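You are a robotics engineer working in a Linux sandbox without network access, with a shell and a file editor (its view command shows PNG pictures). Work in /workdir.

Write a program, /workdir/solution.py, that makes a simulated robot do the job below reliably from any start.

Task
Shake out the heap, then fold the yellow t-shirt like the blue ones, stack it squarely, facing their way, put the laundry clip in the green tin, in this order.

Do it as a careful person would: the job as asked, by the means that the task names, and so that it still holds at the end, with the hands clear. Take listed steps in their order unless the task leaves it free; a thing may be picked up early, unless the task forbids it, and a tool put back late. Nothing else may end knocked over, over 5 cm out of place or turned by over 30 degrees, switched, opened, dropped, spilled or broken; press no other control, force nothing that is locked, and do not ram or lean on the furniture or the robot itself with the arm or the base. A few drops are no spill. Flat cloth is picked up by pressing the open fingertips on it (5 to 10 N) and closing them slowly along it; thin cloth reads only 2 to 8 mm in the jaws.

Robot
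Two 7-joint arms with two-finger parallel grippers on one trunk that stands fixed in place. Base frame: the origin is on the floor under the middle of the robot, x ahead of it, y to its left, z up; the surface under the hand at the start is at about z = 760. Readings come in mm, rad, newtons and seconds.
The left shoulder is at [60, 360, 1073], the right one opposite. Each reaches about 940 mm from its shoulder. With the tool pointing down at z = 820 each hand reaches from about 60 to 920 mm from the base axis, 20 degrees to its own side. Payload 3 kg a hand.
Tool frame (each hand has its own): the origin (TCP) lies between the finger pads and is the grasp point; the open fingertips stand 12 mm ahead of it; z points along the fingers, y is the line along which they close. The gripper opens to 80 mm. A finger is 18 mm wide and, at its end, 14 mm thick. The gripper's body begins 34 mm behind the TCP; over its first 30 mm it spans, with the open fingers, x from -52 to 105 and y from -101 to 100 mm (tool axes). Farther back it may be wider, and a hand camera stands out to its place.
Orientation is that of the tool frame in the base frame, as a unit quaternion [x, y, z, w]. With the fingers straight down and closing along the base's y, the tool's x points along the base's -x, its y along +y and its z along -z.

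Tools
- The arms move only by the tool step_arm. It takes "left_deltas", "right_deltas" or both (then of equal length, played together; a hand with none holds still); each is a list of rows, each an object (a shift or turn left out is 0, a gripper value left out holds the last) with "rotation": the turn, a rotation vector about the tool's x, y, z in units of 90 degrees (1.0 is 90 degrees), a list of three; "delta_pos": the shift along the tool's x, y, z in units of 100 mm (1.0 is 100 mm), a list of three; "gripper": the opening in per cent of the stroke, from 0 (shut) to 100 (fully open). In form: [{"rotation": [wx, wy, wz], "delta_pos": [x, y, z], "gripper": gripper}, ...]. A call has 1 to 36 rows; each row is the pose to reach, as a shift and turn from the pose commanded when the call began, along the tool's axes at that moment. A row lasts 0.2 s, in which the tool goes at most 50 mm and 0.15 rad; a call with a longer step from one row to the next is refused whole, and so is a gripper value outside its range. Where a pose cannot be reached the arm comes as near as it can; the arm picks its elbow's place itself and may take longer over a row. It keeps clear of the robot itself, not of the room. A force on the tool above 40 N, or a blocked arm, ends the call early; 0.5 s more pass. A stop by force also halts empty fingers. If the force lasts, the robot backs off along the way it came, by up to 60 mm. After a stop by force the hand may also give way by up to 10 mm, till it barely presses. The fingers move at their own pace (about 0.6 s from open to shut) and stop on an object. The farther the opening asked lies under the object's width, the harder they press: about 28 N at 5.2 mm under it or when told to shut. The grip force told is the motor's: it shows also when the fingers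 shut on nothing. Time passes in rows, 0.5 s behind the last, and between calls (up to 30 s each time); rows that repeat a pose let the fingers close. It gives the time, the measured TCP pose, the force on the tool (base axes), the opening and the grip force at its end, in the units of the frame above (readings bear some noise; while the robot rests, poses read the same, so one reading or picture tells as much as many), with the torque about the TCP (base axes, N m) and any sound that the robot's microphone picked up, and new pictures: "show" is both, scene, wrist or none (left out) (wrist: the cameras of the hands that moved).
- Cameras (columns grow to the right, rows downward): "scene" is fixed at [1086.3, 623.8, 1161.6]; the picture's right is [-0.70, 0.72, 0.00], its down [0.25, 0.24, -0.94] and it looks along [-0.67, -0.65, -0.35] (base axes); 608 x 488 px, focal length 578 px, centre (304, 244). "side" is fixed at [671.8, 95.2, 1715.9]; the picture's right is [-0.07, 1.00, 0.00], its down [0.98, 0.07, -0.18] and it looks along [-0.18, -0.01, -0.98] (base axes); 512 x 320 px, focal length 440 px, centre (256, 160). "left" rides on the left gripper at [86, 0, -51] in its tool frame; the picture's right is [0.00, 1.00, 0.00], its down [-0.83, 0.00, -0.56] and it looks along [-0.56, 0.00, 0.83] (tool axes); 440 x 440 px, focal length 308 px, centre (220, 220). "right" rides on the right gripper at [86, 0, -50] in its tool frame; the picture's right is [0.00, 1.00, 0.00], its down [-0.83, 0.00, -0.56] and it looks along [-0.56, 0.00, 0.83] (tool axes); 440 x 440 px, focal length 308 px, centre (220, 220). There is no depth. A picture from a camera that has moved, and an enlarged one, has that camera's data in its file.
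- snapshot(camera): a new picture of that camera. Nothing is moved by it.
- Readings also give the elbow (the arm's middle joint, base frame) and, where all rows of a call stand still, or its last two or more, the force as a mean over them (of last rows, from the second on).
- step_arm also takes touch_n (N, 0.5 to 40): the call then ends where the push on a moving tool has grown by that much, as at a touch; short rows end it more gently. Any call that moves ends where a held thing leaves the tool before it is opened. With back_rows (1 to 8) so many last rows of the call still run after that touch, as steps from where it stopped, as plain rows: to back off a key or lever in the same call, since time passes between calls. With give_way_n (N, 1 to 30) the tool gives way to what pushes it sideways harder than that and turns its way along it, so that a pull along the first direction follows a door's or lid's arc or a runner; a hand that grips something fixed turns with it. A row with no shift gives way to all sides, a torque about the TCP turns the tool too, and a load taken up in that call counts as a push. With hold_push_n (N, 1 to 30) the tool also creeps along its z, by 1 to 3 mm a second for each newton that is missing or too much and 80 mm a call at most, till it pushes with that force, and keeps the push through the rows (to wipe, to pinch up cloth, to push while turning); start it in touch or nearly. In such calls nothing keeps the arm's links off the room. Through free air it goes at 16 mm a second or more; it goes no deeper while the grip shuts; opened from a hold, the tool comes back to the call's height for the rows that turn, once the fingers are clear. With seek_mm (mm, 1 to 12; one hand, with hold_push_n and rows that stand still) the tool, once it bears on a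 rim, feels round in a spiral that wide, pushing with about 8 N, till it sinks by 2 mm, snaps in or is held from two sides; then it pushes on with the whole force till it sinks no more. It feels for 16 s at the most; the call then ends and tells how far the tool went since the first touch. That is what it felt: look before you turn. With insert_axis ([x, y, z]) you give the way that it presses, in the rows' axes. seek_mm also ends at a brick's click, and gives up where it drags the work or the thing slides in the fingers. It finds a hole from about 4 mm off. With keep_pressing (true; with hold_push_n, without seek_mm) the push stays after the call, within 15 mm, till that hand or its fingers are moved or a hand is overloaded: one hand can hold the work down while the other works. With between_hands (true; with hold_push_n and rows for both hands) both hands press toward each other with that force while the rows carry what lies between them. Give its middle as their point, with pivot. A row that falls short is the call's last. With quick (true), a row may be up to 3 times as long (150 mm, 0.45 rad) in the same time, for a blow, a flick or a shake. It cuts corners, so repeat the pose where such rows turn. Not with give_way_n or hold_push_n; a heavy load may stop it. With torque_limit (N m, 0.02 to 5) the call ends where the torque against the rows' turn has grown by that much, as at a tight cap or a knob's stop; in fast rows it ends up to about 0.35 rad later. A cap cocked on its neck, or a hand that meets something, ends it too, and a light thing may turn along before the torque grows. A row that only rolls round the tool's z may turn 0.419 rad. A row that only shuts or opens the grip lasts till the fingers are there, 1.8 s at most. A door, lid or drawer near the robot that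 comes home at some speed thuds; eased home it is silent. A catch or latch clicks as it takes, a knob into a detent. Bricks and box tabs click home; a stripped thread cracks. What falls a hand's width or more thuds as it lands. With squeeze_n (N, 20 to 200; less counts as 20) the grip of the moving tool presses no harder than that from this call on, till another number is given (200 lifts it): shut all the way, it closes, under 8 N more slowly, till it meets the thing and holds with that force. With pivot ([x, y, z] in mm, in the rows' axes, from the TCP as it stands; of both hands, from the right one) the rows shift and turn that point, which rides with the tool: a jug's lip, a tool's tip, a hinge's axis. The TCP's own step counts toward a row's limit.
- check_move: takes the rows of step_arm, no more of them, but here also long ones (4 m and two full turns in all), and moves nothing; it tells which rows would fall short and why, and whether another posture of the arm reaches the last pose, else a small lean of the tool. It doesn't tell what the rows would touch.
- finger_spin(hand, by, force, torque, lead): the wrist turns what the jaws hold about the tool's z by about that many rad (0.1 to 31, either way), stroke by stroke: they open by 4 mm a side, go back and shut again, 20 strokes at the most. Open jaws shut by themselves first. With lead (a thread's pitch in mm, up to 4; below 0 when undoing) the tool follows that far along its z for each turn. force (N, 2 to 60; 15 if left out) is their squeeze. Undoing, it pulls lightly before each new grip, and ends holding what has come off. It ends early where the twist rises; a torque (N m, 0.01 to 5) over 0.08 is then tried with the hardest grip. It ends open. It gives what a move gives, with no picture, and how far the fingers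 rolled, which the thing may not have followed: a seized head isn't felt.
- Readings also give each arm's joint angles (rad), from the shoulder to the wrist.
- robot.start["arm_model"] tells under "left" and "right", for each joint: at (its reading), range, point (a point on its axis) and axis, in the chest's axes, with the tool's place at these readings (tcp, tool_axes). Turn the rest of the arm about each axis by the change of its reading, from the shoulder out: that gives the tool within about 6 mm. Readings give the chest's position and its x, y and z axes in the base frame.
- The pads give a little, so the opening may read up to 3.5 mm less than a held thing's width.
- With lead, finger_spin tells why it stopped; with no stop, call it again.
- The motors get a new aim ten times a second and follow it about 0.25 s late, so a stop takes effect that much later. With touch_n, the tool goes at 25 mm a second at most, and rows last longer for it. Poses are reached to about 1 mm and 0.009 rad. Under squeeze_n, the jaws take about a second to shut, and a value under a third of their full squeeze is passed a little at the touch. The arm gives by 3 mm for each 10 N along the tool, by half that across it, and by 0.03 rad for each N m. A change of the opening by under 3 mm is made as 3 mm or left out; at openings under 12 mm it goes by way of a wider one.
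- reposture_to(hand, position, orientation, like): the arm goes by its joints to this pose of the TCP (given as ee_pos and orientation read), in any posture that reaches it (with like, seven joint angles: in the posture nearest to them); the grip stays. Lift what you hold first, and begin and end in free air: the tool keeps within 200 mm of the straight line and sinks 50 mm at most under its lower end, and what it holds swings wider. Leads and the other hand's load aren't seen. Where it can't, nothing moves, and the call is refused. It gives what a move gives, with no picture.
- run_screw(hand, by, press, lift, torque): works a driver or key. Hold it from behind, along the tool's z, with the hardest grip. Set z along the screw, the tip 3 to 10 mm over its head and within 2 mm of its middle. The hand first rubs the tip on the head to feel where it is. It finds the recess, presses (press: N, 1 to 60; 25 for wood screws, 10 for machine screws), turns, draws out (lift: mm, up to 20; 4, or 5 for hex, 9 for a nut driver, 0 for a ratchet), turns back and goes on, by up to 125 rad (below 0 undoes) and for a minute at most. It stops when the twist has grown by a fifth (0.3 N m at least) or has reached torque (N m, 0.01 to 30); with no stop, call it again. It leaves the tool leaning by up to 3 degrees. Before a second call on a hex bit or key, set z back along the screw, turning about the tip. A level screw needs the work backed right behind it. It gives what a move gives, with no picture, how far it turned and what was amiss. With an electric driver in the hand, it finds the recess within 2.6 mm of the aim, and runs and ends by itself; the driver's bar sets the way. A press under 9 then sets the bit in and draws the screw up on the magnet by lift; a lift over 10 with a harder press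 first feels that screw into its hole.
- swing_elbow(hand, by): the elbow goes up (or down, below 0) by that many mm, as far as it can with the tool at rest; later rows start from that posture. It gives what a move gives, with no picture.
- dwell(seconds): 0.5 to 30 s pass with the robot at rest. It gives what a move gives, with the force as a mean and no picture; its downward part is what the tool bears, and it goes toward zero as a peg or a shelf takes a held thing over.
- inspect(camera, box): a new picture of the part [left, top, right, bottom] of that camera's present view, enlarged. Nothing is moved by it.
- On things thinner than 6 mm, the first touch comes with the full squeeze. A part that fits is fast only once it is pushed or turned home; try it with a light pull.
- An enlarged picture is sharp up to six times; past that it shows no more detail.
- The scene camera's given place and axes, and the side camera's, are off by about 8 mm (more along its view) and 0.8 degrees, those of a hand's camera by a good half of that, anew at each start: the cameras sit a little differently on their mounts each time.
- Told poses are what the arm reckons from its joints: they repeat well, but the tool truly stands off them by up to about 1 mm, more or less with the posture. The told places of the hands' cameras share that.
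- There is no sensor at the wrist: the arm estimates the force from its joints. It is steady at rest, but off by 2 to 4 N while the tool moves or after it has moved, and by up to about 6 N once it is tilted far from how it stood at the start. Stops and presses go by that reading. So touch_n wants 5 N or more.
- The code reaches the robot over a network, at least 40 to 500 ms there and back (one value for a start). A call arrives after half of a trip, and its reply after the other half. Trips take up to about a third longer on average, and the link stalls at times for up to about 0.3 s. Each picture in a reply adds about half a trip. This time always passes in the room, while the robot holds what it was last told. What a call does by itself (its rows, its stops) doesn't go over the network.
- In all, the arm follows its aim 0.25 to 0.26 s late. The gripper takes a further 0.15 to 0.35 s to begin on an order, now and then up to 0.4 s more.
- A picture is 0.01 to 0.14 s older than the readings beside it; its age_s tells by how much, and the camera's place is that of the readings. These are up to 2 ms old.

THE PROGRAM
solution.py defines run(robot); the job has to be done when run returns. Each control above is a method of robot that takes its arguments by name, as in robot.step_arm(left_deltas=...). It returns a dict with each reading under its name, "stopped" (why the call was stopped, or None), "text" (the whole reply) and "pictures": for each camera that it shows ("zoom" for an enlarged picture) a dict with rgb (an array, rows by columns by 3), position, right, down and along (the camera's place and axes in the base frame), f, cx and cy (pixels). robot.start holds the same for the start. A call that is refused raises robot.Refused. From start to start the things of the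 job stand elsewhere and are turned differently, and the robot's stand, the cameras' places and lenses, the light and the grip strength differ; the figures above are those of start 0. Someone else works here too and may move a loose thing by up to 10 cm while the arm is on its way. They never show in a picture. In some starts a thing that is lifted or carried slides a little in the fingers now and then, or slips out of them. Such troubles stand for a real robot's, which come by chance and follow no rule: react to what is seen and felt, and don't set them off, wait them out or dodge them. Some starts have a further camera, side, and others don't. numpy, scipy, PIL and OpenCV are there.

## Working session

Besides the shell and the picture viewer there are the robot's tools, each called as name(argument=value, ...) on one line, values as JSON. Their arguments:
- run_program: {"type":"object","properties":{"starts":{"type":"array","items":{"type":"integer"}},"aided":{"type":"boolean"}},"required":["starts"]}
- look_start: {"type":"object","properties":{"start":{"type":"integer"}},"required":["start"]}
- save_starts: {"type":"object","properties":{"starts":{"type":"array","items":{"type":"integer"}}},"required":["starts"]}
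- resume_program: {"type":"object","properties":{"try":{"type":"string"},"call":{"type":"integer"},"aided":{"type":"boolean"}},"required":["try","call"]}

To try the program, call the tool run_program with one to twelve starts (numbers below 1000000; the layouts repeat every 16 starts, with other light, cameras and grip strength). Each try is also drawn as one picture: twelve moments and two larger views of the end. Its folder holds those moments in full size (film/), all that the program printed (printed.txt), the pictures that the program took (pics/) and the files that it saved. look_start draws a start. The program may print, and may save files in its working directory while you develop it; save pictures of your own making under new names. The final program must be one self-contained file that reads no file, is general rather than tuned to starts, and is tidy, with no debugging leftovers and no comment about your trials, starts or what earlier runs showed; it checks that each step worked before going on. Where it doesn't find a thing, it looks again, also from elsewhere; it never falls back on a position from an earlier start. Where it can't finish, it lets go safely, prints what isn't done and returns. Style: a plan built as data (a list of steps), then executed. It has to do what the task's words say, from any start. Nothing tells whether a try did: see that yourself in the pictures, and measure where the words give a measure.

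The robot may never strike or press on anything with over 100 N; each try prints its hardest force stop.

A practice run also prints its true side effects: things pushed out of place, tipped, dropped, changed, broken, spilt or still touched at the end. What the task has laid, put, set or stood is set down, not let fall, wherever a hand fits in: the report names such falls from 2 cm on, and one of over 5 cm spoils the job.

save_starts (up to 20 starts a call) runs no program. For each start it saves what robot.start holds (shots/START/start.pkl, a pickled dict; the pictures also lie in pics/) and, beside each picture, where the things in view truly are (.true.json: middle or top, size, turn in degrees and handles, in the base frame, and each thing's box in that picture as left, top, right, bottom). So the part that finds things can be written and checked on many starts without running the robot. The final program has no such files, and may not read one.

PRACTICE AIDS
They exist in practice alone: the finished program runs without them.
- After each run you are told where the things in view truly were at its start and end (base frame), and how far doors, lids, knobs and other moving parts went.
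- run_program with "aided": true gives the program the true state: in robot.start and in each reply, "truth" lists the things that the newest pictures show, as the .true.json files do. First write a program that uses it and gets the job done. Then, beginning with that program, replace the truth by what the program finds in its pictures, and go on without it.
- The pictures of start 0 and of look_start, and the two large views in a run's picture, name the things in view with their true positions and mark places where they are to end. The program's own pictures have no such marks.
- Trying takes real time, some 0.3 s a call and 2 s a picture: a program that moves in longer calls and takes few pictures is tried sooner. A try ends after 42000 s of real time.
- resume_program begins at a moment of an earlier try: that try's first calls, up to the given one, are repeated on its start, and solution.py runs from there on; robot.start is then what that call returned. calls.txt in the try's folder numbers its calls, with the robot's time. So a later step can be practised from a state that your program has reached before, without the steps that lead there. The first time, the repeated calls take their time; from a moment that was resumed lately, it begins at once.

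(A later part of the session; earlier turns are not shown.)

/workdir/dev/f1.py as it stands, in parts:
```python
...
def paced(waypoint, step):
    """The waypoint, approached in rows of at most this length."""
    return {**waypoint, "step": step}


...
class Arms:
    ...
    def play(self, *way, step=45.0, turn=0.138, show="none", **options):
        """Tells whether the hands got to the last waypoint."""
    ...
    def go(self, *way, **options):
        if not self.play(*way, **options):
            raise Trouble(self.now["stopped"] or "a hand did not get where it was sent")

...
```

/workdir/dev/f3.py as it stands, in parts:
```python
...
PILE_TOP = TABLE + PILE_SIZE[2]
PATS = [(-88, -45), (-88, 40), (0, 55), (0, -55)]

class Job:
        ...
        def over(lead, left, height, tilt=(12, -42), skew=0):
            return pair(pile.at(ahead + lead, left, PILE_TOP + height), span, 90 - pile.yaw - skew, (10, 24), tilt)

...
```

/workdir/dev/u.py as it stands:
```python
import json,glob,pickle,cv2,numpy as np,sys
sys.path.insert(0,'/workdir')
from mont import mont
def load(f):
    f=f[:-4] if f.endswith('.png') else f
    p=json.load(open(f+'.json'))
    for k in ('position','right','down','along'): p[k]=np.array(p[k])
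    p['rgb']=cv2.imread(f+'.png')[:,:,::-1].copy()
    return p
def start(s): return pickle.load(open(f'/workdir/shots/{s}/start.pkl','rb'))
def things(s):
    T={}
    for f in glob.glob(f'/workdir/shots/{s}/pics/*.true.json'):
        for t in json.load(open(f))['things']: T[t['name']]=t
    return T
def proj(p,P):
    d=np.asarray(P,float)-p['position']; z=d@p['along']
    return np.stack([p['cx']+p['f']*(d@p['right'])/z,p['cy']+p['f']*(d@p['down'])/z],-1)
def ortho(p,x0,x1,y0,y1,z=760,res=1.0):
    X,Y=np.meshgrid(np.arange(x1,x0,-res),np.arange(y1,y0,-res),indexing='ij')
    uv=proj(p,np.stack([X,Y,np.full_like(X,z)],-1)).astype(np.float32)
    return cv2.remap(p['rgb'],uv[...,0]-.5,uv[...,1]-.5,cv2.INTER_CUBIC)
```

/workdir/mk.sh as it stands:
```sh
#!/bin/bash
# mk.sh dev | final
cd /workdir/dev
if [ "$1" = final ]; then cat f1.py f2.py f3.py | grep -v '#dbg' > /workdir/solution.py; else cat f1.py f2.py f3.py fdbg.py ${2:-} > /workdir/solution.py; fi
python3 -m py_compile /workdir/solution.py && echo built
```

```bash
cd /workdir; cat dev/f2.py; cat dev/fdbg.py dev/x6.py
```

```text
# ---------------------------------------------------------------- seeing

CELL = 2.0
TRAY_SIZE = (270, 240, 9)
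PILE_SIZE = (229, 189, 46)
BASKET_SIZE = (220, 270, 60)
TIN_SIZE = (120, 80, 30)
CLIP_SIZE = (80, 22, 16)

# The shirt's own frame has its origin in the big pad of the paw print and its x axis toward the collar.
COLLAR_TIP = 203
COLLAR_WIDTH = 102
BODY_HALF_WIDTH = 158
PAW = [(0, 0, 23), (25, 40, 9), (48, 14, 9), (48, -14, 9), (25, -40, 9)]

COLOURS = {
    "yellow": lambda red, yellow: (yellow - red > 0.42) & (red > 0.03),
    "pale yellow": lambda red, yellow: yellow - red > 0.3,
    "blue": lambda red, yellow: (red < 0.0) & (yellow < 0.04),
    "green": lambda red, yellow: (red < 0.0) & (yellow > 0.08),
    "red": lambda red, yellow: (red > 0.5) & (red - yellow > 0.25),
}


def tones(picture):
    """The logs of red over green, of green over blue, and of green."""
    r, g, b = np.moveaxis(np.log(cv2.GaussianBlur(picture["rgb"].astype(np.float32), (0, 0), 0.8) + 2.0), -1, 0)
    return r - g, g - b, g


def patches(mask, least=0):
    """The connected parts of a mask, the largest first."""
    labels, count = ndimage.label(mask)
    areas = np.bincount(labels.ravel())[1:]
    return [labels == k + 1 for k in np.argsort(-areas) if areas[k] >= least]


def coloured(picture, colour):
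    return ndimage.binary_opening(COLOURS[colour](*tones(picture)[:2]), np.ones((2, 2)))


def shirt_in(picture):
    """The largest patch of yellow cloth, with its print filled in."""
    found = patches(ndimage.binary_opening(coloured(picture, "yellow"), np.ones((3, 3))), 200)
    return ndimage.binary_fill_holes(found[0]) if found else np.zeros(picture["rgb"].shape[:2], bool)


def print_spots(picture):
    """How many brown spots there are with cloth all round them."""
    red, yellow, green = tones(picture)
    cloth = yellow - red > 0.32
    count = 0
    for spot in patches(ndimage.binary_opening((yellow - red < 0.24) & (red > 0.3), iterations=2), 60):
        ring = ndimage.binary_dilation(spot, iterations=10) & ~ndimage.binary_dilation(spot, iterations=5)
        inside = not (spot[[0, -1]].any() or spot[:, [0, -1]].any())
        count += inside and cloth[ring].mean() > 0.8 and np.median(green[spot]) < np.median(green[ring]) - 0.3
    return count


class Map:
    """A top view of part of the table: rows run along x, columns along y."""

    def __init__(self, centre, half_x, half_y):
        self.corner = np.array([centre[0] - half_x, centre[1] - half_y], float)
        steps = [np.arange(0, 2 * half, CELL) for half in (half_x, half_y)]
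        self.xy = self.corner + np.stack(np.meshgrid(*steps, indexing="ij"), -1)

    def pixels(self, picture, z):
        ray = np.dstack([self.xy, np.full(self.xy.shape[:2], z)]) - picture["position"]
        depth = np.maximum(ray @ picture["along"], 1.0)
        return [(picture[centre] - 0.5 + picture["f"] * (ray @ picture[axis]) / depth).astype(np.float32)
                for centre, axis in (("cx", "right"), ("cy", "down"))]

    def lay(self, picture, image, z):
        """An image from the picture's camera, as it would lie on the plane at height z; 0 out of view."""
        return cv2.remap(image.astype(np.float32), *self.pixels(picture, z), cv2.INTER_LINEAR)

    def seen(self, picture, z):
        return self.lay(picture, np.ones(picture["rgb"].shape[:2]), z) > 0.99

    def at(self, values, points):
        cells = np.rint((np.asarray(points)[..., :2] - self.corner) / CELL).astype(int)
        return values[tuple(np.moveaxis(np.clip(cells, 0, np.array(values.shape) - 1), -1, 0))]

    def fit(self, values, pattern, yaws, near, within):
        """The place where a pattern matches the values best, and the mean value that it finds there."""
        weights = pattern.weights
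        far = np.linalg.norm(self.xy - np.asarray(near)[:2], axis=2) > within
        best = (-np.inf, None)
        for yaw in yaws:
            turn = cv2.getRotationMatrix2D((len(weights) // 2,) * 2, float(yaw), 1.0)
            kernel = cv2.warpAffine(weights, turn, weights.shape)
            match = cv2.filter2D(values.astype(np.float32), -1, kernel, borderType=cv2.BORDER_CONSTANT)
            match[far] = -np.inf
            cell = np.unravel_index(np.argmax(match), match.shape)
            if match[cell] > best[0]:
                best = (float(match[cell]), Place(level(self.xy[cell]), float(yaw)))
        return best[1], best[0] / np.abs(weights).sum()


class Pattern:
    """Weights that are positive just inside an outline and negative just outside it."""

    def __init__(self, radius):
        steps = np.arange(-int(radius / CELL), int(radius / CELL) + 1) * CELL
        self.xy = np.stack(np.meshgrid(steps, steps, indexing="ij"), -1)
        self.weights = np.zeros(self.xy.shape[:2], np.float32)

    def edges(self, corners, width):
        """Adds a line through corners that run clockwise round the thing, seen from above."""
        for a, b in zip(np.array(corners, float), np.array(corners[1:], float)):
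            way = unit(b - a)
            along, inward = (self.xy - a) @ way, (self.xy - a) @ [way[1], -way[0]]
            band = (along >= 0) & (along < np.linalg.norm(b - a))
            fade = np.clip(1.5 - 1.5 * np.abs(inward) / width, 0, 1)
            self.weights += band * np.clip(inward / CELL, -1, 1) * fade
        return self

    def spots(self, spots, weight):
        """Adds round holes (x, y, radius), each of the same weight."""
        for x, y, radius in spots:
            distance = np.linalg.norm(self.xy - [x, y], axis=2)
            hole, ring = distance < radius - 2, np.abs(distance - radius - 5) < 3
            self.weights += weight * (ring / ring.sum() - hole / hole.sum())
        return self


def rectangle(size, width):
    x, y = size[0] / 2, size[1] / 2
    return Pattern(np.hypot(x, y) + 2 * width).edges([(x, y), (x, -y), (-x, -y), (-x, y), (x, y)], width)


def find_coloured(picture, near, colour, size, slack):
    """A patch of this colour and of about this size, with its x axis along its length."""
    area = Map(near, 260, 330)
    top = TABLE + size[2]
    seen = ndimage.binary_erosion(area.seen(picture, top), iterations=2)
    mask = ndimage.binary_closing(area.lay(picture, coloured(picture, colour), top) > 0.5, iterations=3)
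    for patch in patches(mask, 0.3 * size[0] * size[1] / CELL ** 2):
        centre, sides, angle = cv2.minAreaRect(area.xy[patch].astype(np.float32))
        if seen[patch].all() and np.abs(np.sort(sides)[::-1] - size[:2]).max() < slack:
            return Place(level(centre), nearest(angle + 90 * (sides[1] > sides[0]), -45))
    return None


def find_clip(picture, near):
    return find_coloured(picture, near, "red", CLIP_SIZE, 22)


def find_tin(picture, near):
    return find_coloured(picture, near, "green", TIN_SIZE, 28)


def find_pile(picture, near):
    return find_coloured(picture, near, "blue", PILE_SIZE, 50)


def find_tray(picture, near, table_edge):
    """The tray is of a warmer brown than the table; the blue shirts count as part of it, its near end the most."""
    red, yellow, _ = tones(picture)
    area = Map(near, 300, 300)
    top = TABLE + TRAY_SIZE[2]
    blue = area.lay(picture, ndimage.binary_dilation(coloured(picture, "blue"), iterations=3), top) > 0.5
    shirt = area.lay(picture, ndimage.binary_dilation(shirt_in(picture), iterations=6), top) > 0.5
    open_view = area.seen(picture, top) & (area.xy[..., 0] > table_edge + 2) & ~shirt
    warmth = area.lay(picture, red + yellow, top)
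    warmth = np.clip((warmth - np.percentile(warmth[open_view & ~blue], 35)) / 0.2 - 1, -1, 1)
    values = np.where(blue, 1, warmth) * open_view
    outline = rectangle(TRAY_SIZE, 8)
    outline.weights[outline.xy[..., 0] > -50] *= 0.3
    place, score = area.fit(values, outline, np.arange(-40, 41, 4), near, 130)
    place, score = area.fit(values, outline, place.yaw + np.arange(-3, 3.1, 0.75), place.centre, 20)
    note('tray score',round(score,2))  #dbg
    return place if score > 0.25 else None


def find_basket(picture, near):
    """The basket's rim is brighter and warmer than what lies round it."""
    area = Map(near, 260, 330)
    top = TABLE + BASKET_SIZE[2]
    image = sum(tones(picture))
    values = area.lay(picture, image - np.median(image), top)
    place, score = area.fit(values, rectangle(BASKET_SIZE, 7), np.arange(-14, 15, 2), near, 150)
    note('basket score',round(score,3))  #dbg
    return place if score > 0.04 else None


def find_table_edge(picture):
    """The x of the table's front edge, where the warm brown of the floor ends."""
    area = Map(picture["position"] + 104 * X, 100, 200)
    red, yellow, _ = tones(picture)
    profile = np.median(area.lay(picture, red + yellow, TABLE), axis=1)
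    drop = profile[:-4] - profile[4:]
    return float(area.xy[2 + np.argmax(drop), 0, 0]) if drop.max() > 0.08 else None


def hangs_across(pictures, start, end):
    """Whether sloping cloth, which looks paler than flat cloth, covers a line on the table."""
    area = Map(start, 20, apart(start, end) + 20)
    cloth = np.max([area.lay(p, coloured(p, "pale yellow"), TABLE + 4) for p in pictures], axis=0) > 0.5
    return area.at(cloth, np.linspace(start, end, 40)).mean() > 0.75


class Cloth:
    """The shirt on the plane at height z, where all the pictures agree on it."""

    def __init__(self, pictures, centre, z, table_edge, least=2000):
        self.map = area = Map(centre, 300, 340)
        views = [np.where(area.seen(p, z), area.lay(p, shirt_in(p), z), np.nan) for p in pictures]
        self.mask = np.fmin.reduce(views) > 0.5
        self.points = area.xy[self.mask]
        if len(self.points) < least:
            raise Trouble("the shirt is not in view")
        self.on_table = area.xy[..., 0] > table_edge + 4
        plain = np.mean([area.lay(p, coloured(p, "yellow"), z) for p in pictures], axis=0) * self.mask
        self.values = (2 * plain - 1) * self.on_table

    def share(self, start, end):
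        """How much of a line lies on the cloth."""
        return self.map.at(self.mask, np.linspace(start, end, 40)).mean()

    def extent(self, start, way):
        """How far the cloth goes on from a point."""
        steps = np.arange(0, 330, CELL)
        return float(steps[np.argmin(self.map.at(self.mask, start + steps[:, None] * way))])

    def tip(self, yaw):
        """The point that lies farthest this way."""
        return self.points[np.argmax(self.points @ heading(yaw)[:2])]

    def outer_tips(self):
        """The two points that lie farthest apart across the table, by the hand on whose side they are."""
        yaw = max(range(50, 131, 5), key=lambda yaw: np.ptp(self.points @ heading(yaw)[:2]))
        return {"left": self.tip(yaw), "right": self.tip(yaw + 180)}

    def hold_near(self, tip, yaw, gap, margin, hand_fits):
        """The place nearest to a tip, turned by about this yaw, where both fingers land well on the cloth."""
        inside = ndimage.distance_transform_edt(self.mask & self.on_table) * CELL
        spots = self.map.xy[inside > 0]
        best = (np.inf, None)
        for turn in range(-40, 41, 10) if len(spots) else ():
            finger = heading(yaw + turn + 90)[:2] * (gap / 2 + 7)
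            room = np.minimum(self.map.at(inside, spots + finger), self.map.at(inside, spots - finger))
            cost = np.linalg.norm(spots - tip, axis=1) + 6 * np.maximum(0, margin - room) + 0.15 * abs(turn)
            on_table = self.map.at(self.on_table, spots + finger) & self.map.at(self.on_table, spots - finger)
            cost[~(on_table & hand_fits(spots, yaw + turn))] = np.inf
            if cost.min() < best[0]:
                best = (cost.min(), Place(level(spots[np.argmin(cost)]), yaw + turn))
        if best[1] is None:
            raise Trouble("the shirt is out of reach")
        return best[1]

    def hem(self):
        """The middle of a straight near edge as wide as the body, with x into the cloth, and its length."""
        yaw = 0.0
        near = self.points[self.points[:, 0] < self.points[:, 0].min() + 130]
        for _ in range(2):
            left, right = (level(near[np.argmax(near @ heading(yaw + 135 * side)[:2])]) for side in (1, -1))
            yaw = bearing(left - right) - 90
        hem, half = Place((left + right) / 2, yaw), apart(left, right) / 2
        straight = self.share(hem.at(22, half - 20), hem.at(22, 20 - half)) > 0.9 and \
            self.share(hem.at(-28, half), hem.at(-28, -half)) < 0.1
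        note('hem',hem,half*2,straight)  #dbg
        return (hem, 2 * half) if straight and 137 < half < 169 and abs(yaw) < 30 else None

    def face(self, yaws, least):
        """The shirt's own frame, if the print shows and the collar points about one of these ways."""
        paw = Pattern(70).spots(PAW, 1.0)
        place, score = self.map.fit(self.values, paw, [yaw + turn for yaw in yaws for turn in range(-30, 31, 5)],
                                    self.points.mean(0), 220)
        note('paw',place,round(score,2))  #dbg
        if score < least:
            return None
        body = Pattern(265).spots(PAW, 200.0)
        body.edges([(-190, BODY_HALF_WIDTH), (10, BODY_HALF_WIDTH)], 14)
        body.edges([(10, -BODY_HALF_WIDTH), (-190, -BODY_HALF_WIDTH)], 14)
        place = self.map.fit(self.values, body, place.yaw + np.arange(-5, 5.1), place.centre, 5)[0]
        for turn in (0, -6, 6, -12, 12):
            collar = self.collar(Place(place.centre, place.yaw + turn))
            if collar is not None:
                return Place(place.centre, nearest(bearing(collar - place.centre), place.yaw))
        return place

    def collar(self, shirt):
        """The middle between the two points of the collar, if they stand out."""
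        ahead, left = shirt.local(self.points).T
        offsets = [np.abs(left - side * COLLAR_WIDTH / 2) for side in (1, -1)]
        tips = [self.points[np.argmax(ahead - 0.1 * offset - 1000 * (offset > 24))] for offset in offsets]
        middle = level(np.mean(tips, axis=0))
        fits = abs(apart(*tips) - COLLAR_WIDTH) < 16 and abs(apart(middle, shirt.centre) - COLLAR_TIP) < 20
        note('collar',middle,apart(*tips),apart(middle, shirt.centre),fits)  #dbg
        return middle if fits else None


import time, sys
T0=time.time(); TAG=['']; TRUE={}
def note(*a):
    with open('log.txt','a') as f, np.printoptions(precision=1,suppress=True): print(*a,file=f)
def mark(t): TAG[0]=t
def learn(now):
    for t in now.get('truth') or []:
        TRUE['low' if t['name']=='folded blue t-shirt' and t['centre'][2]<790 else t['name']]=t
def log(b,tag):
    learn(b.now); I=lambda v:[int(round(x)) for x in v]; n=b.now
    note('%-9s t=%.1f real=%.0f'%(tag,n['time'],time.time()-T0),'L',I(b.position('left')),b.opening('left'),I(n['left_ft_force']),'R',I(b.position('right')),b.opening('right'),I(n['right_ft_force']), (n['stopped'] or '')[:110])
    t=[t for t in n.get('truth') or [] if t['name']=='yellow t-shirt']
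    note('      own %s neck %s open %s top %s'%([I(c) for c in t[0]['own_corners']],I(t[0]['neck']),t[0]['lies_open'],t[0]['top_z']) if t and 'own_corners' in t[0] else '      -')
    note('      j',[round(x,1) for x in n['left_joint angles']],[round(x,1) for x in n['right_joint angles']])
    for l in n['text'].split('\n'):
        if 'reach' in l or 'short' in l or 'sound' in l or 'left the' in l: note('      !',l[:200])
_play=Arms.play
def play_logged(self,*a,**k):
    tag=TAG[0]; TAG[0]=''
    if tag.endswith('!'): k['show']='both'; tag=tag[:-1]
    if not tag:
        f=sys._getframe(1)
        while f.f_code.co_name in('go','fly'): f=f.f_back
        tag='.'+f.f_code.co_name
    r=_play(self,*a,**k); log(self,tag+('' if r else ' FAIL')); return r
Arms.play=play_logged
def compare(job,name,place):
    t=TRUE.get({'pile':'folded blue t-shirt','clip':'laundry clip','tin':'green tin','tray':'flat wooden tray','basket':'shallow wicker basket'}[name])
    note('   seen',name,place.centre[:2],'%.1f'%place.yaw,*(('err',(place.centre-t['centre'])[:2],'%.1f'%nearest(place.yaw-t['yaw'],0,90)) if t else ()))
def report(job):
    job.arms.robot.snapshot(camera='scene')
    for n in ('yellow t-shirt','folded blue t-shirt','low','flat wooden tray'): note('   TRUE',TRUE.get(n))
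def setup(job):
    learn(job.arms.now); s=job.arms.now
    k=int(s['left_ee_pos'][0]*10)+int(s['right_ee_pos'][0]*10); job.k=k
    note('var',k)

class Enough(BaseException): pass
_cs=Job.check_stack; CNT=[0]
def check_stack(self):
    try: _cs(self)
    except Trouble as t: note('TROUBLE ignored',t)
    CNT[0]+=1
    if CNT[0]==2: raise Enough()
Job.check_stack=check_stack
_pl=Arms.play
def play_capped(self,*a,**k):
    if self.now['time']>380: raise Enough()
    if not TAG[0]:
        f=sys._getframe(1)
        while f.f_code.co_name in('go','fly','release','take_pictures'): f=f.f_back
        TAG[0]='.'+f.f_code.co_name
    return _pl(self,*a,**k)
Arms.play=play_capped
_run=run
def run(robot):
    try: _run(robot)
    except Enough: print('cut short')
```

```bash
cd /workdir; cat dev/pk.py; cat dev/t28.py; ls runs | tail -5; python3 dev/pk.py 027 2>&1 | tail -30
```

```text
# packet in the pile frame, from TRUE lines
import sys,glob,ast,re,numpy as np
for r in sorted(glob.glob(f'/workdir/runs/{sys.argv[1]}_start*'),key=lambda r:int(r.split('start')[1])):
    L=open(r+'/log.txt').read().split('\n'); var=[l for l in L if l.startswith('var')]
    T=[ast.literal_eval(l.strip()[5:]) for l in L if l.startswith('   TRUE')]
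    for k in range(0,len(T),4):
        y,b=T[k],T[k+1]
        if not y or 'corners' not in y or y['centre'][2]<805: continue
        a=np.radians(b['yaw']+90); R=np.array([[np.cos(a),-np.sin(a)],[np.sin(a),np.cos(a)]])
        loc=lambda p:(np.array(p)[...,:2]-b['centre'][:2])@R
        C=loc(y['corners']); z=[int(c[2]) for c in y['corners']]
        print(r.split('start')[1],var[0][4:],'corners',' '.join('(%d,%d,%d)'%(*c,h) for c,h in zip(C,z)),'mid',loc(y['centre']).round(),'neck',loc(y['neck']).round(),'top',y['top_z'],'own',' '.join('(%d,%d)'%tuple(c) for c in loc(y['own_corners'])))
# t28.py RUN : last overhead picture of the stack, in the pile's frame, with the pile's outline; sizes
from u import *
G={}; exec(open('/workdir/dev/final_026.py').read(),G)
run=sys.argv[1]; ims=[]; ims2=[]
for r in sorted(glob.glob(f'/workdir/runs/{run}_start*'),key=lambda r:int(r.split('start')[1])):
    P=[load(f) for f in sorted(glob.glob(r+'/pics/*_left.png'))]
    k=[i for i,p in enumerate(P) if p['along'][2]<-0.995]
    s=r.split('start')[1]
    if len(k)<3: print(s,'only',len(k)); continue
    a,b=P[k[-3]],P[k[-1]]
    pile=G['find_pile'](a,a['position'])
    def top(p,z):
        U,V=np.meshgrid(np.arange(160,-160,-.8),np.arange(150,-150,-.8),indexing='ij')
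        W=pile.at(0,0,z)+U[...,None]*G['heading'](pile.yaw)+V[...,None]*G['heading'](pile.yaw+90)
        uv=proj(p,W).astype(np.float32); return cv2.remap(p['rgb'],uv[...,0]-.5,uv[...,1]-.5,cv2.INTER_CUBIC)
    A,B=top(a,800),top(b,820)
    blue=G['patches'](G['coloured']({'rgb':A},'blue'))[0]; yel=G['shirt_in']({'rgb':B})
    def ext(m):
        i,j=np.nonzero(m); u,v=160-.8*i,150-.8*j; return np.r_[np.percentile(u,[.2,99.8]),np.percentile(v,[.2,99.8])]
    eb,ey=ext(blue),ext(yel)
    print(s,'n',len(k),'blue',eb.round(),'yellow',ey.round(),'beyond (near far right left)',((ey-eb)*[-1,1,-1,1]).round(),'size %.0f x %.0f vs %.0f x %.0f'%(ey[1]-ey[0],ey[3]-ey[2],eb[1]-eb[0],eb[3]-eb[2]),'fill %.2f'%(yel.sum()*.64/((ey[1]-ey[0])*(ey[3]-ey[2]))))
    B=np.clip(B*(170/np.percentile(B[yel][:,0],60)),0,255).astype(np.uint8)
    c,_=cv2.findContours(G['ndimage'].binary_fill_holes(blue).astype(np.uint8),cv2.RETR_EXTERNAL,cv2.CHAIN_APPROX_NONE); cv2.drawContours(B,c,-1,(0,255,255),1)
    cv2.putText(B,s,(5,20),0,.7,(255,255,255),2); ims.append(B)
mont(ims,4,'/workdir/pics/a.png')
027_start55
027_start56
027_start57
027_start58
027_start61
17 10287 corners (99,71,812) (-111,74,841) (-111,-84,824) (99,-90,813) mid [-10.  -1.] neck [110.  -7.] top 853.0 own (64,-9) (75,-6) (26,31) (-7,-41)
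17 10287 corners (100,72,812) (-111,76,832) (-111,-86,821) (100,-91,811) mid [-11.  -2.] neck [110.  -6.] top 842.0 own (64,-9) (75,-6) (25,30) (-6,-38)
19 7804 corners (112,48,819) (-96,92,832) (-99,-82,829) (107,-74,816) mid [-8. -3.] neck [104.  -2.] top 864.0 own (66,-13) (92,-14) (13,3) (-10,-35)
19 7804 corners (111,48,817) (-95,94,823) (-100,-85,824) (107,-75,812) mid [-8. -3.] neck [102.  -3.] top 850.0 own (66,-12) (92,-14) (12,2) (-10,-31)
27 9495 corners (106,63,830) (-101,90,826) (-110,-81,827) (99,-88,828) mid [-7. -4.] neck [106. -12.] top 840.0 own (77,-15) (84,-18) (29,17) (-4,-53)
27 9495 corners (104,63,831) (-101,91,822) (-111,-82,819) (99,-89,825) mid [-7. -4.] neck [105. -13.] top 837.0 own (77,-15) (84,-18) (28,16) (-4,-53)
30 11405 corners (91,73,814) (-116,99,825) (-110,-71,833) (102,-77,818) mid [-15.   1.] neck [ 96. -10.] top 843.0 own (48,-12) (94,-23) (14,26) (-24,-38)
30 11405 corners (91,74,814) (-116,99,824) (-111,-77,823) (101,-80,818) mid [-16.   0.] neck [ 96. -10.] top 835.0 own (48,-12) (94,-22) (14,25) (-23,-38)
50 9988 corners (102,75,815) (-99,86,836) (-112,-71,827) (91,-92,831) mid [-6. -4.] neck [104. -10.] top 852.0 own (61,-20) (72,-47) (25,25) (9,-56)
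50 9988 corners (103,75,814) (-100,86,829) (-113,-73,821) (89,-99,829) mid [-6. -5.] neck [102. -15.] top 841.0 own (61,-20) (73,-49) (26,25) (9,-56)
52 10393 corners (88,72,815) (-117,83,819) (-104,-73,833) (94,-87,817) mid [-15.  -1.] neck [97. -4.] top 846.0 own (47,-26) (96,-41) (14,18) (-13,-40)
52 10393 corners (88,73,817) (-116,87,824) (-108,-73,826) (93,-88,818) mid [-15.  -1.] neck [95. -4.] top 841.0 own (47,-26) (97,-40) (14,18) (-15,-37)
54 12729 corners (100,76,808) (-103,87,826) (-103,-77,833) (93,-90,822) mid [-8. -5.] neck [105.  -9.] top 848.0 own (68,-17) (85,-27) (20,17) (-11,-55)
54 12729 corners (100,76,809) (-104,89,820) (-106,-77,824) (93,-92,819) mid [-9. -5.] neck [104. -10.] top 838.0 own (68,-17) (85,-27) (19,15) (-11,-57)
55 9968 corners (98,66,821) (-104,95,829) (-101,-80,829) (95,-82,828) mid [-9. -6.] neck [102.  -4.] top 846.0 own (70,-10) (92,-35) (20,13) (-12,-51)
55 9968 corners (94,70,813) (-104,95,826) (-102,-85,816) (93,-89,827) mid [-9. -6.] neck [101.  -7.] top 841.0 own (70,-10) (93,-35) (19,12) (-11,-51)
56 9502 corners (93,66,813) (-102,73,824) (-108,-76,831) (96,-81,839) mid [-9. -7.] neck [101.  -2.] top 858.0 own (78,-7) (62,-5) (37,3) (-27,-35)
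56 9502 corners (89,69,813) (-100,76,826) (-108,-88,820) (95,-83,840) mid [-10.  -7.] neck [99. -1.] top 849.0 own (78,-7) (61,-5) (36,3) (-27,-35)
57 9584 corners (101,77,815) (-110,82,838) (-111,-78,832) (116,-62,815) mid [-10.  -2.] neck [105. -12.] top 843.0 own (63,-19) (82,-22) (22,21) (-11,-50)
57 9584 corners (100,76,815) (-110,83,836) (-112,-81,823) (98,-82,835) mid [-10.  -2.] neck [104. -13.] top 839.0 own (63,-19) (82,-22) (22,21) (-11,-50)
58 10680 corners (92,74,815) (-87,90,839) (-103,-71,825) (103,-89,822) mid [-6. -1.] neck [104.  -4.] top 858.0 own (75,4) (90,-11) (41,23) (-24,-37)
58 10680 corners (91,75,818) (-89,90,826) (-99,-79,824) (103,-90,820) mid [-6. -1.] neck [104.  -3.] top 850.0 own (75,4) (89,-9) (41,25) (-22,-36)
61 9569 corners (118,67,811) (-99,74,844) (-104,-65,834) (92,-86,831) mid [-1.  0.] neck [115.   0.] top 854.0 own (90,-14) (82,-17) (28,31) (-14,-30)
61 9569 corners (118,67,811) (-100,75,830) (-102,-66,824) (91,-90,828) mid [-1.  0.] neck [114.  -1.] top 843.0 own (90,-14) (82,-17) (29,31) (-14,-30)
```

```bash
cd /workdir; cat dev/t26.py dev/t29.py dev/sm.sh; ls runs/*027* | head -20
```

```text
from v import *
ims=[]
for s in sys.argv[2].split(','):
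    r=f'/workdir/runs/{sys.argv[1]}_start{s}'; S=shots(r)
    k=max(i for i,(d,g) in enumerate(S) if d['tag']=='apex')
    j=max(i for i,(d,g) in enumerate(S[:k]) if d['tag']=='look')
    d,g=S[j]; im=np.clip(load(g['left'])['rgb']*1.25,0,255).astype(np.uint8); ims.append(cv2.resize(im[60:360,50:380],(418,380),interpolation=cv2.INTER_CUBIC))
    for i in (k-1,k,k+1):
        d,g=S[i]; im=np.clip(load(g['scene'])['rgb']*1.4,0,255).astype(np.uint8); im=cv2.resize(im,(473,380))[:,27:445].copy(); cv2.putText(im,s+d['tag'],(5,20),0,.7,(255,255,255),2); ims.append(im)
mont(ims,4,'/workdir/pics/a.png')
# t29.py RUN : the half-folded shirt just before the last pinch, in its own frame
from u import *
G={}; exec(open('/workdir/dev/final_026.py').read(),G)
run=sys.argv[1]; ims=[]
for r in sorted(glob.glob(f'/workdir/runs/{run}_start*'),key=lambda r:int(r.split('start')[1])):
    P=[load(f) for f in sorted(glob.glob(r+'/pics/*_left.png'))]
    k=[i for i,p in enumerate(P) if p['along'][2]<-0.995]; s=r.split('start')[1]
    p=P[k[-3]+1]; c=p['position'][:2]+[0,-250]
    cl=G['Cloth']([p],c,767,553); sh=cl.face([90],.45)
    U,V=np.meshgrid(np.arange(240,-100,-1.3),np.arange(250,-250,-1.3),indexing='ij')
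    W=sh.at(0,0,767)+U[...,None]*G['heading'](sh.yaw)+V[...,None]*G['heading'](sh.yaw+90)
    uv=proj(p,W).astype(np.float32); B=cv2.remap(p['rgb'],uv[...,0]-.5,uv[...,1]-.5,cv2.INTER_CUBIC)
    f=[60-cl.extent(sh.at(60,v),-G['heading'](sh.yaw)) for v in(130,88,0,-88,-130)]
    print(s,sh.centre[:2].round(),round(sh.yaw,1),'fold',f,'half widths',[cl.extent(sh.at(0),G['heading'](sh.yaw+a)) for a in(90,-90)])
    B=np.clip(B*1.3,0,255).astype(np.uint8); cv2.putText(B,s,(5,20),0,.7,(255,255,255),2); ims.append(B)
mont(ims,4,'/workdir/pics/a.png')
#!/bin/bash
for d in $(ls -d ../runs/$1_start* | sort -t t -k3 -n); do echo "== ${d##*start}: $(grep -E "^(STEP (shake|spread|fold)|TROUBLE|stack)|FAIL" $d/log.txt | grep -v '^widened' | sed -E 's/real=[0-9]+ //; s/STEP (shake|spread).*/#\1/; s/STEP fold the shirt/#/; s/TROUBLE/!/; s/, /,/g; s/the hem does not lie flat/hem/; s/the clip is not in the fingers/clip/; s/array//; s/ \(the readings.*//' | cut -c1-110 | tr '\n' '|')"; done
runs/027_start17:
calls.txt
film
film.png
log.txt
pics
printed.txt
solution.py

runs/027_start19:
calls.txt
film
film.png
log.txt
pics
printed.txt
solution.py

runs/027_start27:
calls.txt
```

```bash
cd /workdir; grep TRUE runs/027_start54/log.txt | tail -4; grep -h "^stack" runs/027_start*/log.txt | cut -c1-170; cd dev; python3 t26.py 027 19,56,54
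```

```text
   TRUE {'name': 'yellow t-shirt', 'centre': [705.0, 244.0, 818.0], 'corners': [[803.0, 338.0, 809.0], [598.0, 326.0, 820.0], [617.0, 160.0, 824.0], [817.0, 170.0, 819.0]], 'top_z': 838.0, 'own_corners': [[783.0, 241.0, 807.0], [801.0, 233.0, 807.0], [730.0, 268.0, 815.0], [709.0, 192.0, 806.0]], 'lies_open': 0.26, 'neck': [817.0, 253.0, 808.0]}
   TRUE {'name': 'folded blue t-shirt', 'centre': [713.0, 250.0, 795.0], 'size': [189.0, 229.0, 21.0], 'yaw': -83.0, 'tilt': 0, 'foot_top_z': [785.0, 806.0]}
   TRUE {'name': 'folded blue t-shirt', 'centre': [718.0, 248.0, 774.0], 'size': [189.0, 229.0, 21.0], 'yaw': -85.0, 'tilt': 0, 'foot_top_z': [762.0, 786.0]}
   TRUE {'name': 'flat wooden tray', 'centre': [694.0, 247.0, 764.0], 'size': [240.0, 270.0, 9.0], 'yaw': -85.0, 'tilt': 0, 'foot_top_z': [760.0, 769.0]}
stack [-7.1  0.3  3.6 -4.8] size [222.4 174.6] [10.7 -5.1] fill 0.927 (array([ 14.9, -11.4]), -2)
stack [-4.6 -0.8  2.  -5.1] size [218.4 175.4] [ 6.7 -4.3] fill 0.941 (array([16.5, -9.9]), 0)
stack [4.9 0.  4.  4.2] size [211.6 184.4] [-0.8  4.1] fill 0.885 (array([11.9, -6.4]), 2)
stack [ 6.4 -1.5  2.4  3.8] size [208.4 185.5] [-4.   5.2] fill 0.893 (array([13.9, -6.8]), 2)
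stack [ 0.3 -2.1  6.3 -2.6] size [214.  176.1] [ 6.  -0.4] fill 0.934 (array([ 16.9, -10.3]), -1)
stack [-0.1 -2.8  5.6 -3.5] size [213.7 175.9] [ 5.6 -0.7] fill 0.935 (array([ 14.9, -10. ]), -1)
stack [-10.2   2.7  -2.9   4.3] size [213.4 177.3] [7.3 1.6] fill 0.905 (array([ 7.8, -9.8]), 1)
stack [-9.4 -1.6 -3.7  3.9] size [211.8 181.2] [5.7 5.5] fill 0.908 (array([  7.8, -10.8]), 1)
stack [1.8 1.8 1.5 0.1] size [207.9 174.6] [-0.3 -1.7] fill 0.920 (array([18.2, -5.9]), -4)
stack [-0.5 -4.7  1.2  0.3] size [209.8 181.4] [1.6 5. ] fill 0.910 (array([18.1, -6.8]), -5)
stack [-12.9   1.2   0.   -4.3] size [223.6 173.8] [12.9 -5.5] fill 0.896 (array([ 5.8, -8.2]), 2)
stack [-11.8  -1.2  -1.2  -2.4] size [221.2 178.1] [10.6 -1.2] fill 0.899 (array([ 4.3, -6.9]), 1)
stack [ 3.   0.2 -0.3 -4.9] size [199.2 165.5] [-3.3 -5.1] fill 0.932 (array([15. , -6.7]), -3)
stack [ 2.7 -4.4 -0.8 -3.6] size [199.  171.4] [-3.5  0.9] fill 0.914 (array([15. , -6.1]), -3)
stack [ 0.6 -1.8  7.8  2.5] size [220.9 184.4] [7.2 4.3] fill 0.884 (array([11.3, -8.5]), -2)
stack [-0.4 -8.6  5.   3. ] size [219.  191.7] [ 5.3 11.6] fill 0.887 (array([11.3, -9.8]), -3)
stack [-4.4  3.2  4.8 -9.8] size [216.2 162.8] [  9.2 -13. ] fill 0.889 (array([13.4, -6.9]), 3)
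stack [-1.8 -3.5  3.5 -6.6] size [212.4 172.7] [ 5.4 -3.1] fill 0.876 (array([12.7, -8.7]), 5)
stack [-3.3  0.8  1.4  0.5] size [216.2 179.1] [ 4.8 -0.2] fill 0.921 (array([16. , -6.3]), -2)
stack [-2.3 -2.9  1.3  1.9] size [215.  184.2] [3.6 4.8] fill 0.919 (array([15.9, -7.9]), -3)
stack [3.  2.6 6.7 0.9] size [216.6 179.3] [ 3.6 -1.7] fill 0.913 (array([13.6, -8. ]), 3)
stack [3.8 1.2 4.3 1.3] size [213.4 181. ] [0.5 0.1] fill 0.931 (array([13.1, -7.7]), 5)
stack [ 4.7  3.1 12.8 -0.4] size [217.3 173.8] [ 8.1 -3.5] fill 0.939 (array([15.2, -1.9]), 2)
stack [ 8.2 -2.  12.8  2.1] size [213.8 181.4] [4.6 4.1] fill 0.919 (array([15.7, -1.8]), 1)
```

View /workdir/pics/a.png

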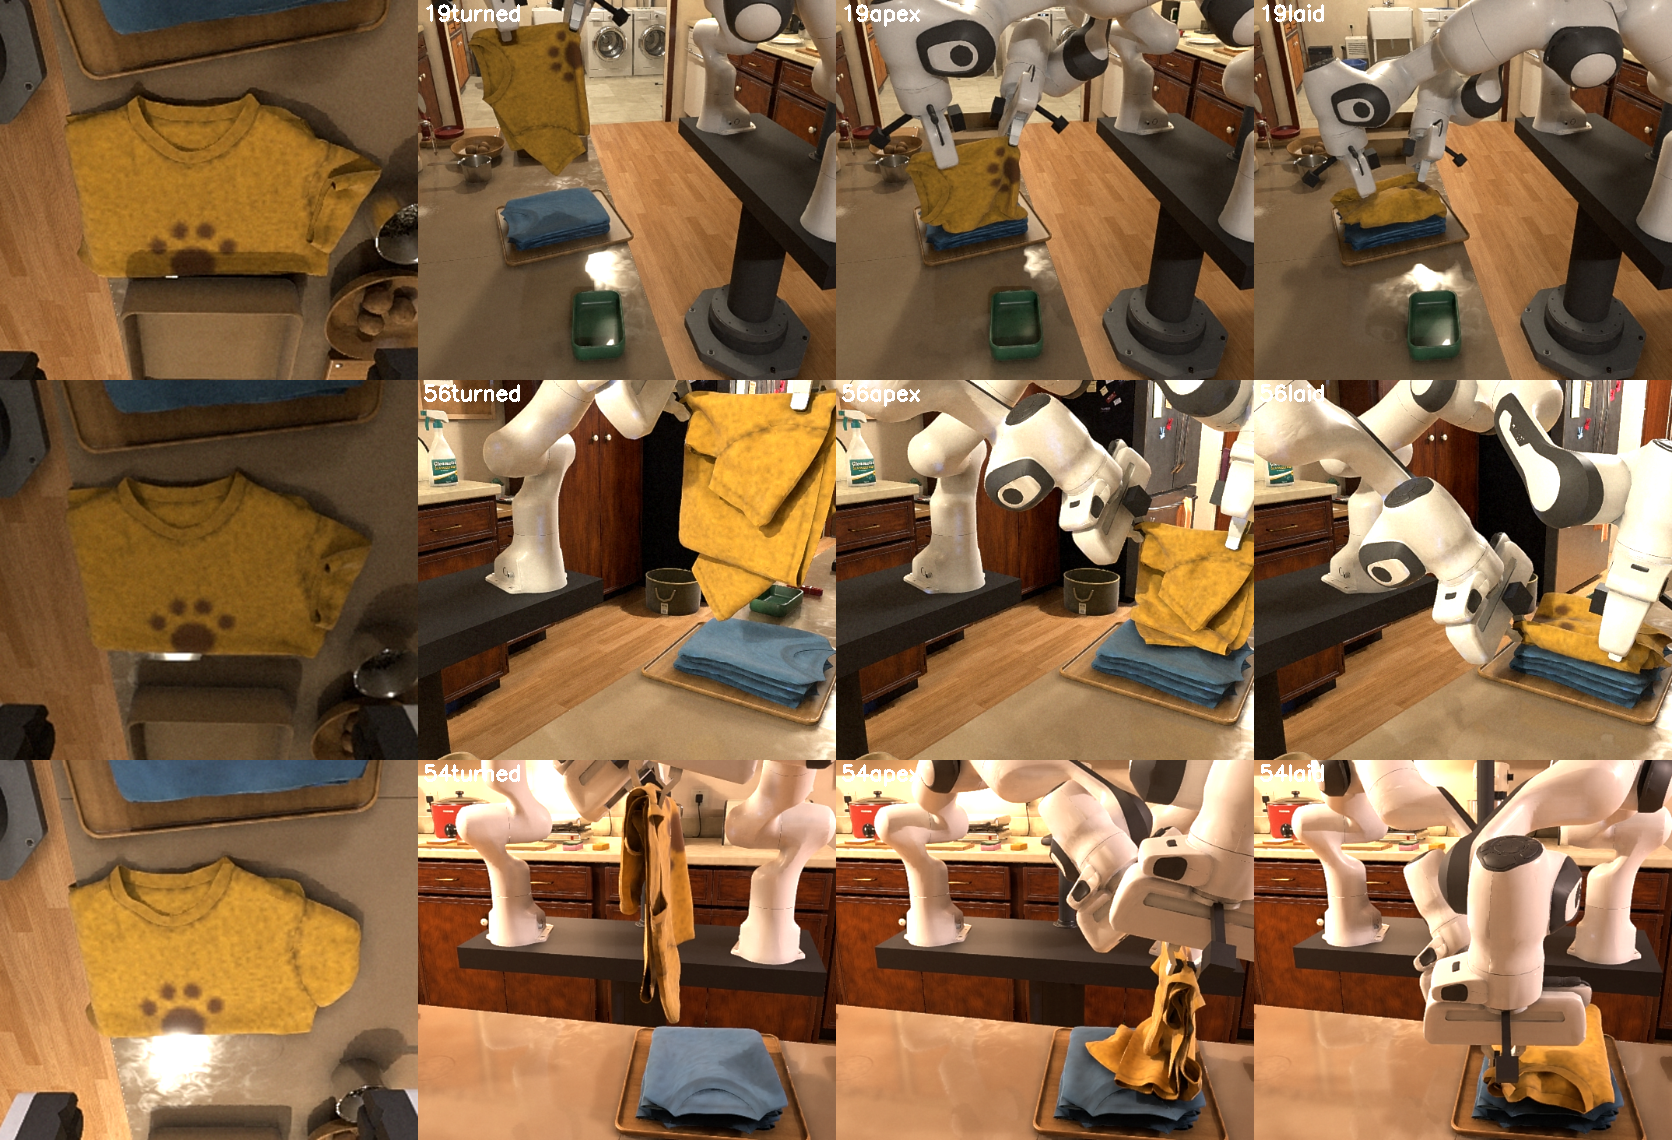

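```bash
cd /workdir/dev; diff f3_026.py f3.py | grep -vE "^(---|[0-9])" | cut -c1-170 | head -70; python3 t28.py 026 | cut -d' ' -f1,10- | sed 's/.*beyond/beyond/' ; python3 t28.py 027 | sed 's/ n .*beyond/ beyond/'
```

```text
< CROSS_FOLD = 28
< PACKET_HALF_WIDTH = 88
> CROSS_FOLD = 21
> PACKET_HALF_WIDTH = 79
> COLLAR_HOLD = 144
<         self.edge = self.dock = self.fold_line = self.shirt = None
>         self.edge = self.dock = self.fold_line = self.shirt = self.pile_edges = None
<         left_hold = shirt.at(150, -PACKET_HALF_WIDTH)[1]
<         self.dock.centre[1] = np.clip(FARTHEST_DOCK, left_hold + 204, left_hold + 214)
>         left_hold = shirt.at(COLLAR_HOLD, -PACKET_HALF_WIDTH)[1]
>         self.dock.centre[1] = np.clip(FARTHEST_DOCK, left_hold + 208, left_hold + 218)
>     def measure_pile(self):
>         """Notes where the pile's edges are; if it does not show from above, it is looked for from the side."""
>         picture = self.view_pile()
>         pile = find_pile(picture, self.places["tray"].centre)
>         if not pile:
>             pile = self.locate("pile")
>             picture = self.picture("left")
>         area = Map(pile.centre, 160, 160)
>         self.pile_edges = pile.bounds(area.xy[area.lay(picture, coloured(picture, "blue"), PILE_TOP - 11) > 0.5])
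>         self.places["pile"] = pile
>         return pile
> 
<         pile = self.places["pile"] = find_pile(self.view_pile(), self.places["tray"].centre) or self.places["tray"]
>         pile = self.measure_pile()
<         along = {"left": 150, "right": min(fold + 22, 8)}
>         along = {"left": COLLAR_HOLD, "right": min(fold + 20, 0)}
<         ahead = (sum(along.values()) - COLLAR_TIP - fold) / 2
>         ahead = (sum(along.values()) - COLLAR_TIP - fold) / 2 - 5
<             return pair(start + k * (pile.at(ahead, -50, 1165) - start), span, (90 - pile.yaw) * k,
>             return pair(start + k * (pile.at(ahead, -80, 1165) - start), span, (90 - pile.yaw) * k,
<         if not arms.play(over(11, -23, 320), over(11, 52, 235), over(11, 75, 190), step=30) and arms.now["stopped"]:
>         if not arms.play(over(11, -55, 311), over(11, 20, 226), over(11, 61, 163), step=30) and arms.now["stopped"]:
<         arms.go(over(2, -51, 60, (5, -35), 3), paced(over(0, -69, 28, (0, -30), 3), 15), step=30)
>         arms.go(over(2, -42, 60, (5, -35), 3), paced(over(0, -58, 28, (0, -30), 3), 15), step=30)
<                 paced(over(0, -85, 50, (0, -30), 3), 14), over(0, -103, 130, (0, -30), 3))
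>                 paced(over(0, -74, 50, (0, -30), 3), 14), over(0, -92, 130, (0, -30), 3))
<         """The shirt has to lie on the pile edge to edge, with its front up and its collar over theirs."""
>         """The shirt has to be as large as the pile and square, with its front up and its collar over theirs."""
<         cloth = Cloth([self.view_pile()], pile.centre, PILE_TOP + 22, self.edge)
<         low, high = np.percentile(pile.local(cloth.points), [0.5, 99.5], axis=0)
>         cloth = Cloth([self.view_pile()], pile.centre, PILE_TOP + 16, self.edge)
>         edges = pile.bounds(cloth.points)
>         off = edges - self.pile_edges
>         flush = max(np.abs(off).max(), np.abs(off[1] - off[0]).max()) < 25
>         square = len(cloth.points) * CELL ** 2 > 0.9 * np.prod(edges[1] - edges[0])
<         note('stack', low, high, shirt and (pile.local(shirt.at(100)), round(shirt.yaw - pile.yaw)))  #dbg
>         facing = shirt and abs(shirt.yaw - pile.yaw) < 15 and abs(pile.local(shirt.at(100))[1]) < 25
>         note('stack', off.ravel(), 'size', edges[1]-edges[0], off[1]-off[0], 'fill %.3f' % (len(cloth.points)*4/np.prod(edges[1]-edges[0])), shirt and (pile.local(shirt
<         flush = np.abs(np.array([-low, high]) - np.array(PILE_SIZE[:2]) / 2).max() < 25
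<         if not (flush and shirt and abs(shirt.yaw - pile.yaw) < 15 and abs(pile.local(shirt.at(100))[1]) < 28):
>         if not (flush and square and facing):
beyond (near far right left) [ 4.  8. 12. 19.] size 222 x 209 vs 210 x 178 fill 0.93
beyond (near far right left) [ 3. 13. 22. 19.] size 233 x 225 vs 217 x 183 fill 0.92
beyond (near far right left) [ 7. 17. 20. 16.] size 240 x 217 vs 216 x 181 fill 0.94
beyond (near far right left) [-0. 10. 14. 13.] size 214 x 199 vs 204 x 172 fill 0.90
beyond (near far right left) [-2. 16. 20. 18.] size 228 x 218 vs 214 x 179 fill 0.85
beyond (near far right left) [ 5. 14. 21.  9.] size 228 x 207 vs 210 x 178 fill 0.86
beyond (near far right left) [-4. 11. 21. 12.] size 222 x 216 vs 215 x 183 fill 0.90
beyond (near far right left) [-4. 16. 16. 17.] size 228 x 216 vs 216 x 183 fill 0.87
beyond (near far right left) [ 3. 10. 12. 16.] size 225 x 206 vs 211 x 178 fill 0.94
beyond (near far right left) [ 6. 10. 22. 15.] size 230 x 216 vs 213 x 179 fill 0.91
beyond (near far right left) [ 6. 13. 15. 16.] size 229 x 210 vs 210 x 178 fill 0.95
beyond (near far right left) [ 2. 10. 14. 16.] size 221 x 206 vs 210 x 177 fill 0.93
17 beyond (near far right left) [ 7.  5.  2. -3.] size 229 x 182 vs 217 x 182 fill 0.91
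19 beyond (near far right left) [-3.  4.  2. 10.] size 215 x 193 vs 214 x 181 fill 0.84
27 beyond (near far right left) [ 2.  7.  4. -1.] size 219 x 180 vs 210 x 177 fill 0.91
30 beyond (near far right left) [13. -2.  2.  6.] size 222 x 189 vs 211 x 180 fill 0.88
50 beyond (near far right left) [ 3.  3. 10.  2.] size 217 x 190 vs 210 x 178 fill 0.86
52 beyond (near far right left) [17.  3.  3. -1.] size 236 x 186 vs 216 x 184 fill 0.86
54 beyond (near far right left) [-1.  1.  6. -1.] size 205 x 176 vs 205 x 171 fill 0.89
55 beyond (near far right left) [ 2.  8. 10.  7.] size 223 x 196 vs 214 x 179 fill 0.85
56 beyond (near far right left) [ 4.  7.  6. -2.] size 221 x 181 vs 210 x 177 fill 0.83
57 beyond (near far right left) [4. 4. 5. 5.] size 225 x 192 vs 217 x 182 fill 0.89
58 beyond (near far right left) [-2.  6. -0.  6.] size 221 x 189 vs 217 x 183 fill 0.89
61 beyond (near far right left) [-6. 15.  5.  4.] size 222 x 187 vs 213 x 178 fill 0.89
```

```bash
cd /workdir/dev; cp f3.py f3_027.py; python3 - <<'E'
s=open('f3.py').read()
def sub(a,b):
    global s
    assert s.count(a)==1,a
    s=s.replace(a,b)
sub("PACKET_HALF_WIDTH = 79","PACKET_HALF_WIDTH = 82")
sub('''        if not arms.play(over(11, -55, 311), over(11, 20, 226), over(11, 61, 163), step=30) and arms.now["stopped"]:
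''','''        if not arms.play(*[over(11, left, height, skew=8) for left, height in TRAIL], step=30) and arms.now["stopped"]:
''')
sub('''        arms.go(over(2, -42, 60, (5, -35), 3), paced(over(0, -58, 28, (0, -30), 3), 15), step=30)
''','''        arms.go(over(9, 58, 135, skew=7), over(2, -39, 60, (5, -35), 4), paced(over(0, -55, 28, (0, -30), 4), 15),
                step=30)
''')
sub("paced(over(0, -74, 50, (0, -30), 3), 14), over(0, -92, 130, (0, -30), 3))","paced(over(0, -71, 50, (0, -30), 4), 14), over(0, -89, 130, (0, -30), 4))")
sub("PATS = [","TRAIL = [(-42, 313), (33, 228), (74, 167)]\nPATS = [")
open('f3.py','w').write(s)
E
cd ..; ./mk.sh dev x6.py; cd dev; cat fake2.py | head -30; python3 fake2.py 1 3 2>&1 | tail -20
```

```text
built
# kinematic dry run with drawn pictures and a collision check
import sys,os,numpy as np
from scipy.spatial.transform import Rotation as Rot
from u import *
TR={0:(876,180,14),1:(830,381,2),2:(876,380,-6),3:(886,386,-5),4:(829,436,0),5:(848,374,-2),6:(846,164,-9),8:(843,275,-3),9:(835,218,-3),10:(885,376,0),11:(842,315,5),15:(887,168,8)}
BK={0:-467,1:-263,2:-286,3:-270,4:-227,5:-293,6:-488,8:-345,9:-465,10:-242,11:-382,15:-474}
PTS={'finger':np.array([[x,y,12.] for x in(-9,9) for y in(-1,1)]),'body':np.array([[x,y,-34.] for x in(-25,0,25) for y in np.linspace(-101,101,15)]),'cam':np.array([[x,y,z] for x,z in((69,-62),(86,-50),(104,-38.)) for y in(-22,22)])}
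class Fake:
    class Refused(Exception): pass
    def __init__(s,n):
        s.start=start(n); s.st=dict(s.start); s.calls=0; s.n=n; T=things(n); P=G['Place']; s.y0=y0=round(T['yellow t-shirt']['centre'][1]/50)*50
        s.o={'tin':P(np.array(T['green tin']['centre'][:2]+[0.]),T['green tin']['yaw']),'clip':P(np.array(T['laundry clip']['centre'][:2]+[0.]),T['laundry clip']['yaw']),'tray':P(np.array(TR[n][:2]+(0.,)),TR[n][2]),'basket':P(np.array([686,BK[n],0.]),0),'cup':P(np.array([940,y0-133,0.]),0),'bowl':P(np.array([910,y0-283,0.]),0)}
        s.held=None; s.said=set()
    def hit(s,h,p,R,op):
        for part,Q in PTS.items():
            Q=Q.copy()
            if part=='finger': Q[:,1]*=op/2+14
            Q=p+Q@R.T; o=s.o
            for name,m,top in (('table',Q[:,0]>553,756),('basket',o['basket'].covers(Q,(220,270))&~o['basket'].covers(Q,(196,246)),820),('pile',o['tray'].covers(Q+[5,0,0],(229,189)),806),('tray',o['tray'].covers(Q,(250,240)),768),('tin',o['tin'].covers(Q,(120,80))&(part!='finger'),790),('cup',np.linalg.norm(o['cup'].local(Q),axis=1)<41,812),('bowl',np.linalg.norm(o['bowl'].local(Q),axis=1)<80,802)):
                if (m&(Q[:,2]<top+2)).any() and (STEP[0],h,part,name) not in s.said: s.said.add((STEP[0],h,part,name)); print('  HIT',STEP[0],h,part,name,p.round(),'by %.0f'%(top-Q[m,2].min()))
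    def step_arm(s,left_deltas=None,right_deltas=None,quick=False,show='none',hold_push_n=0,**k):
        s.calls+=1; st=dict(s.st); n=0; P=G['Place']
        s.pin=getattr(s,'pin',0)*(getattr(s,'stp',0)==STEP[1])+(hold_push_n>0); s.stp=STEP[1]
        if left_deltas and right_deltas: assert len(left_deltas)==len(right_deltas)
        for h,D in (('left',left_deltas),('right',right_deltas)):
            if not D: continue
            assert 1<=len(D)<=36; n=len(D)
            p0=np.array(st[h+'_ee_pos']);R0=Rot.from_quat(st[h+'_orientation']); lp,lr=np.zeros(3),Rot.identity()
            for r in D:
                p=np.array(r['delta_pos'])*100;R=Rot.from_rotvec(np.array(r['rotation'])*np.pi/2)
  HIT bring the pile near left finger pile [707. 329. 789.] by 25
  HIT fold the shirt onto the pile right finger pile [604. 221. 834.] by -1
  HIT make room for the shirt left finger pile [568. 286. 788.] by 25
cut short
1 calls 191 time 380
  HIT bring the pile near left finger pile [758. 348. 789.] by 25
  HIT fold the shirt onto the pile right finger pile [604. 216. 834.] by -1
  HIT slide the pile back left finger pile [568. 284. 788.] by 25
3 calls 131 time 249
```

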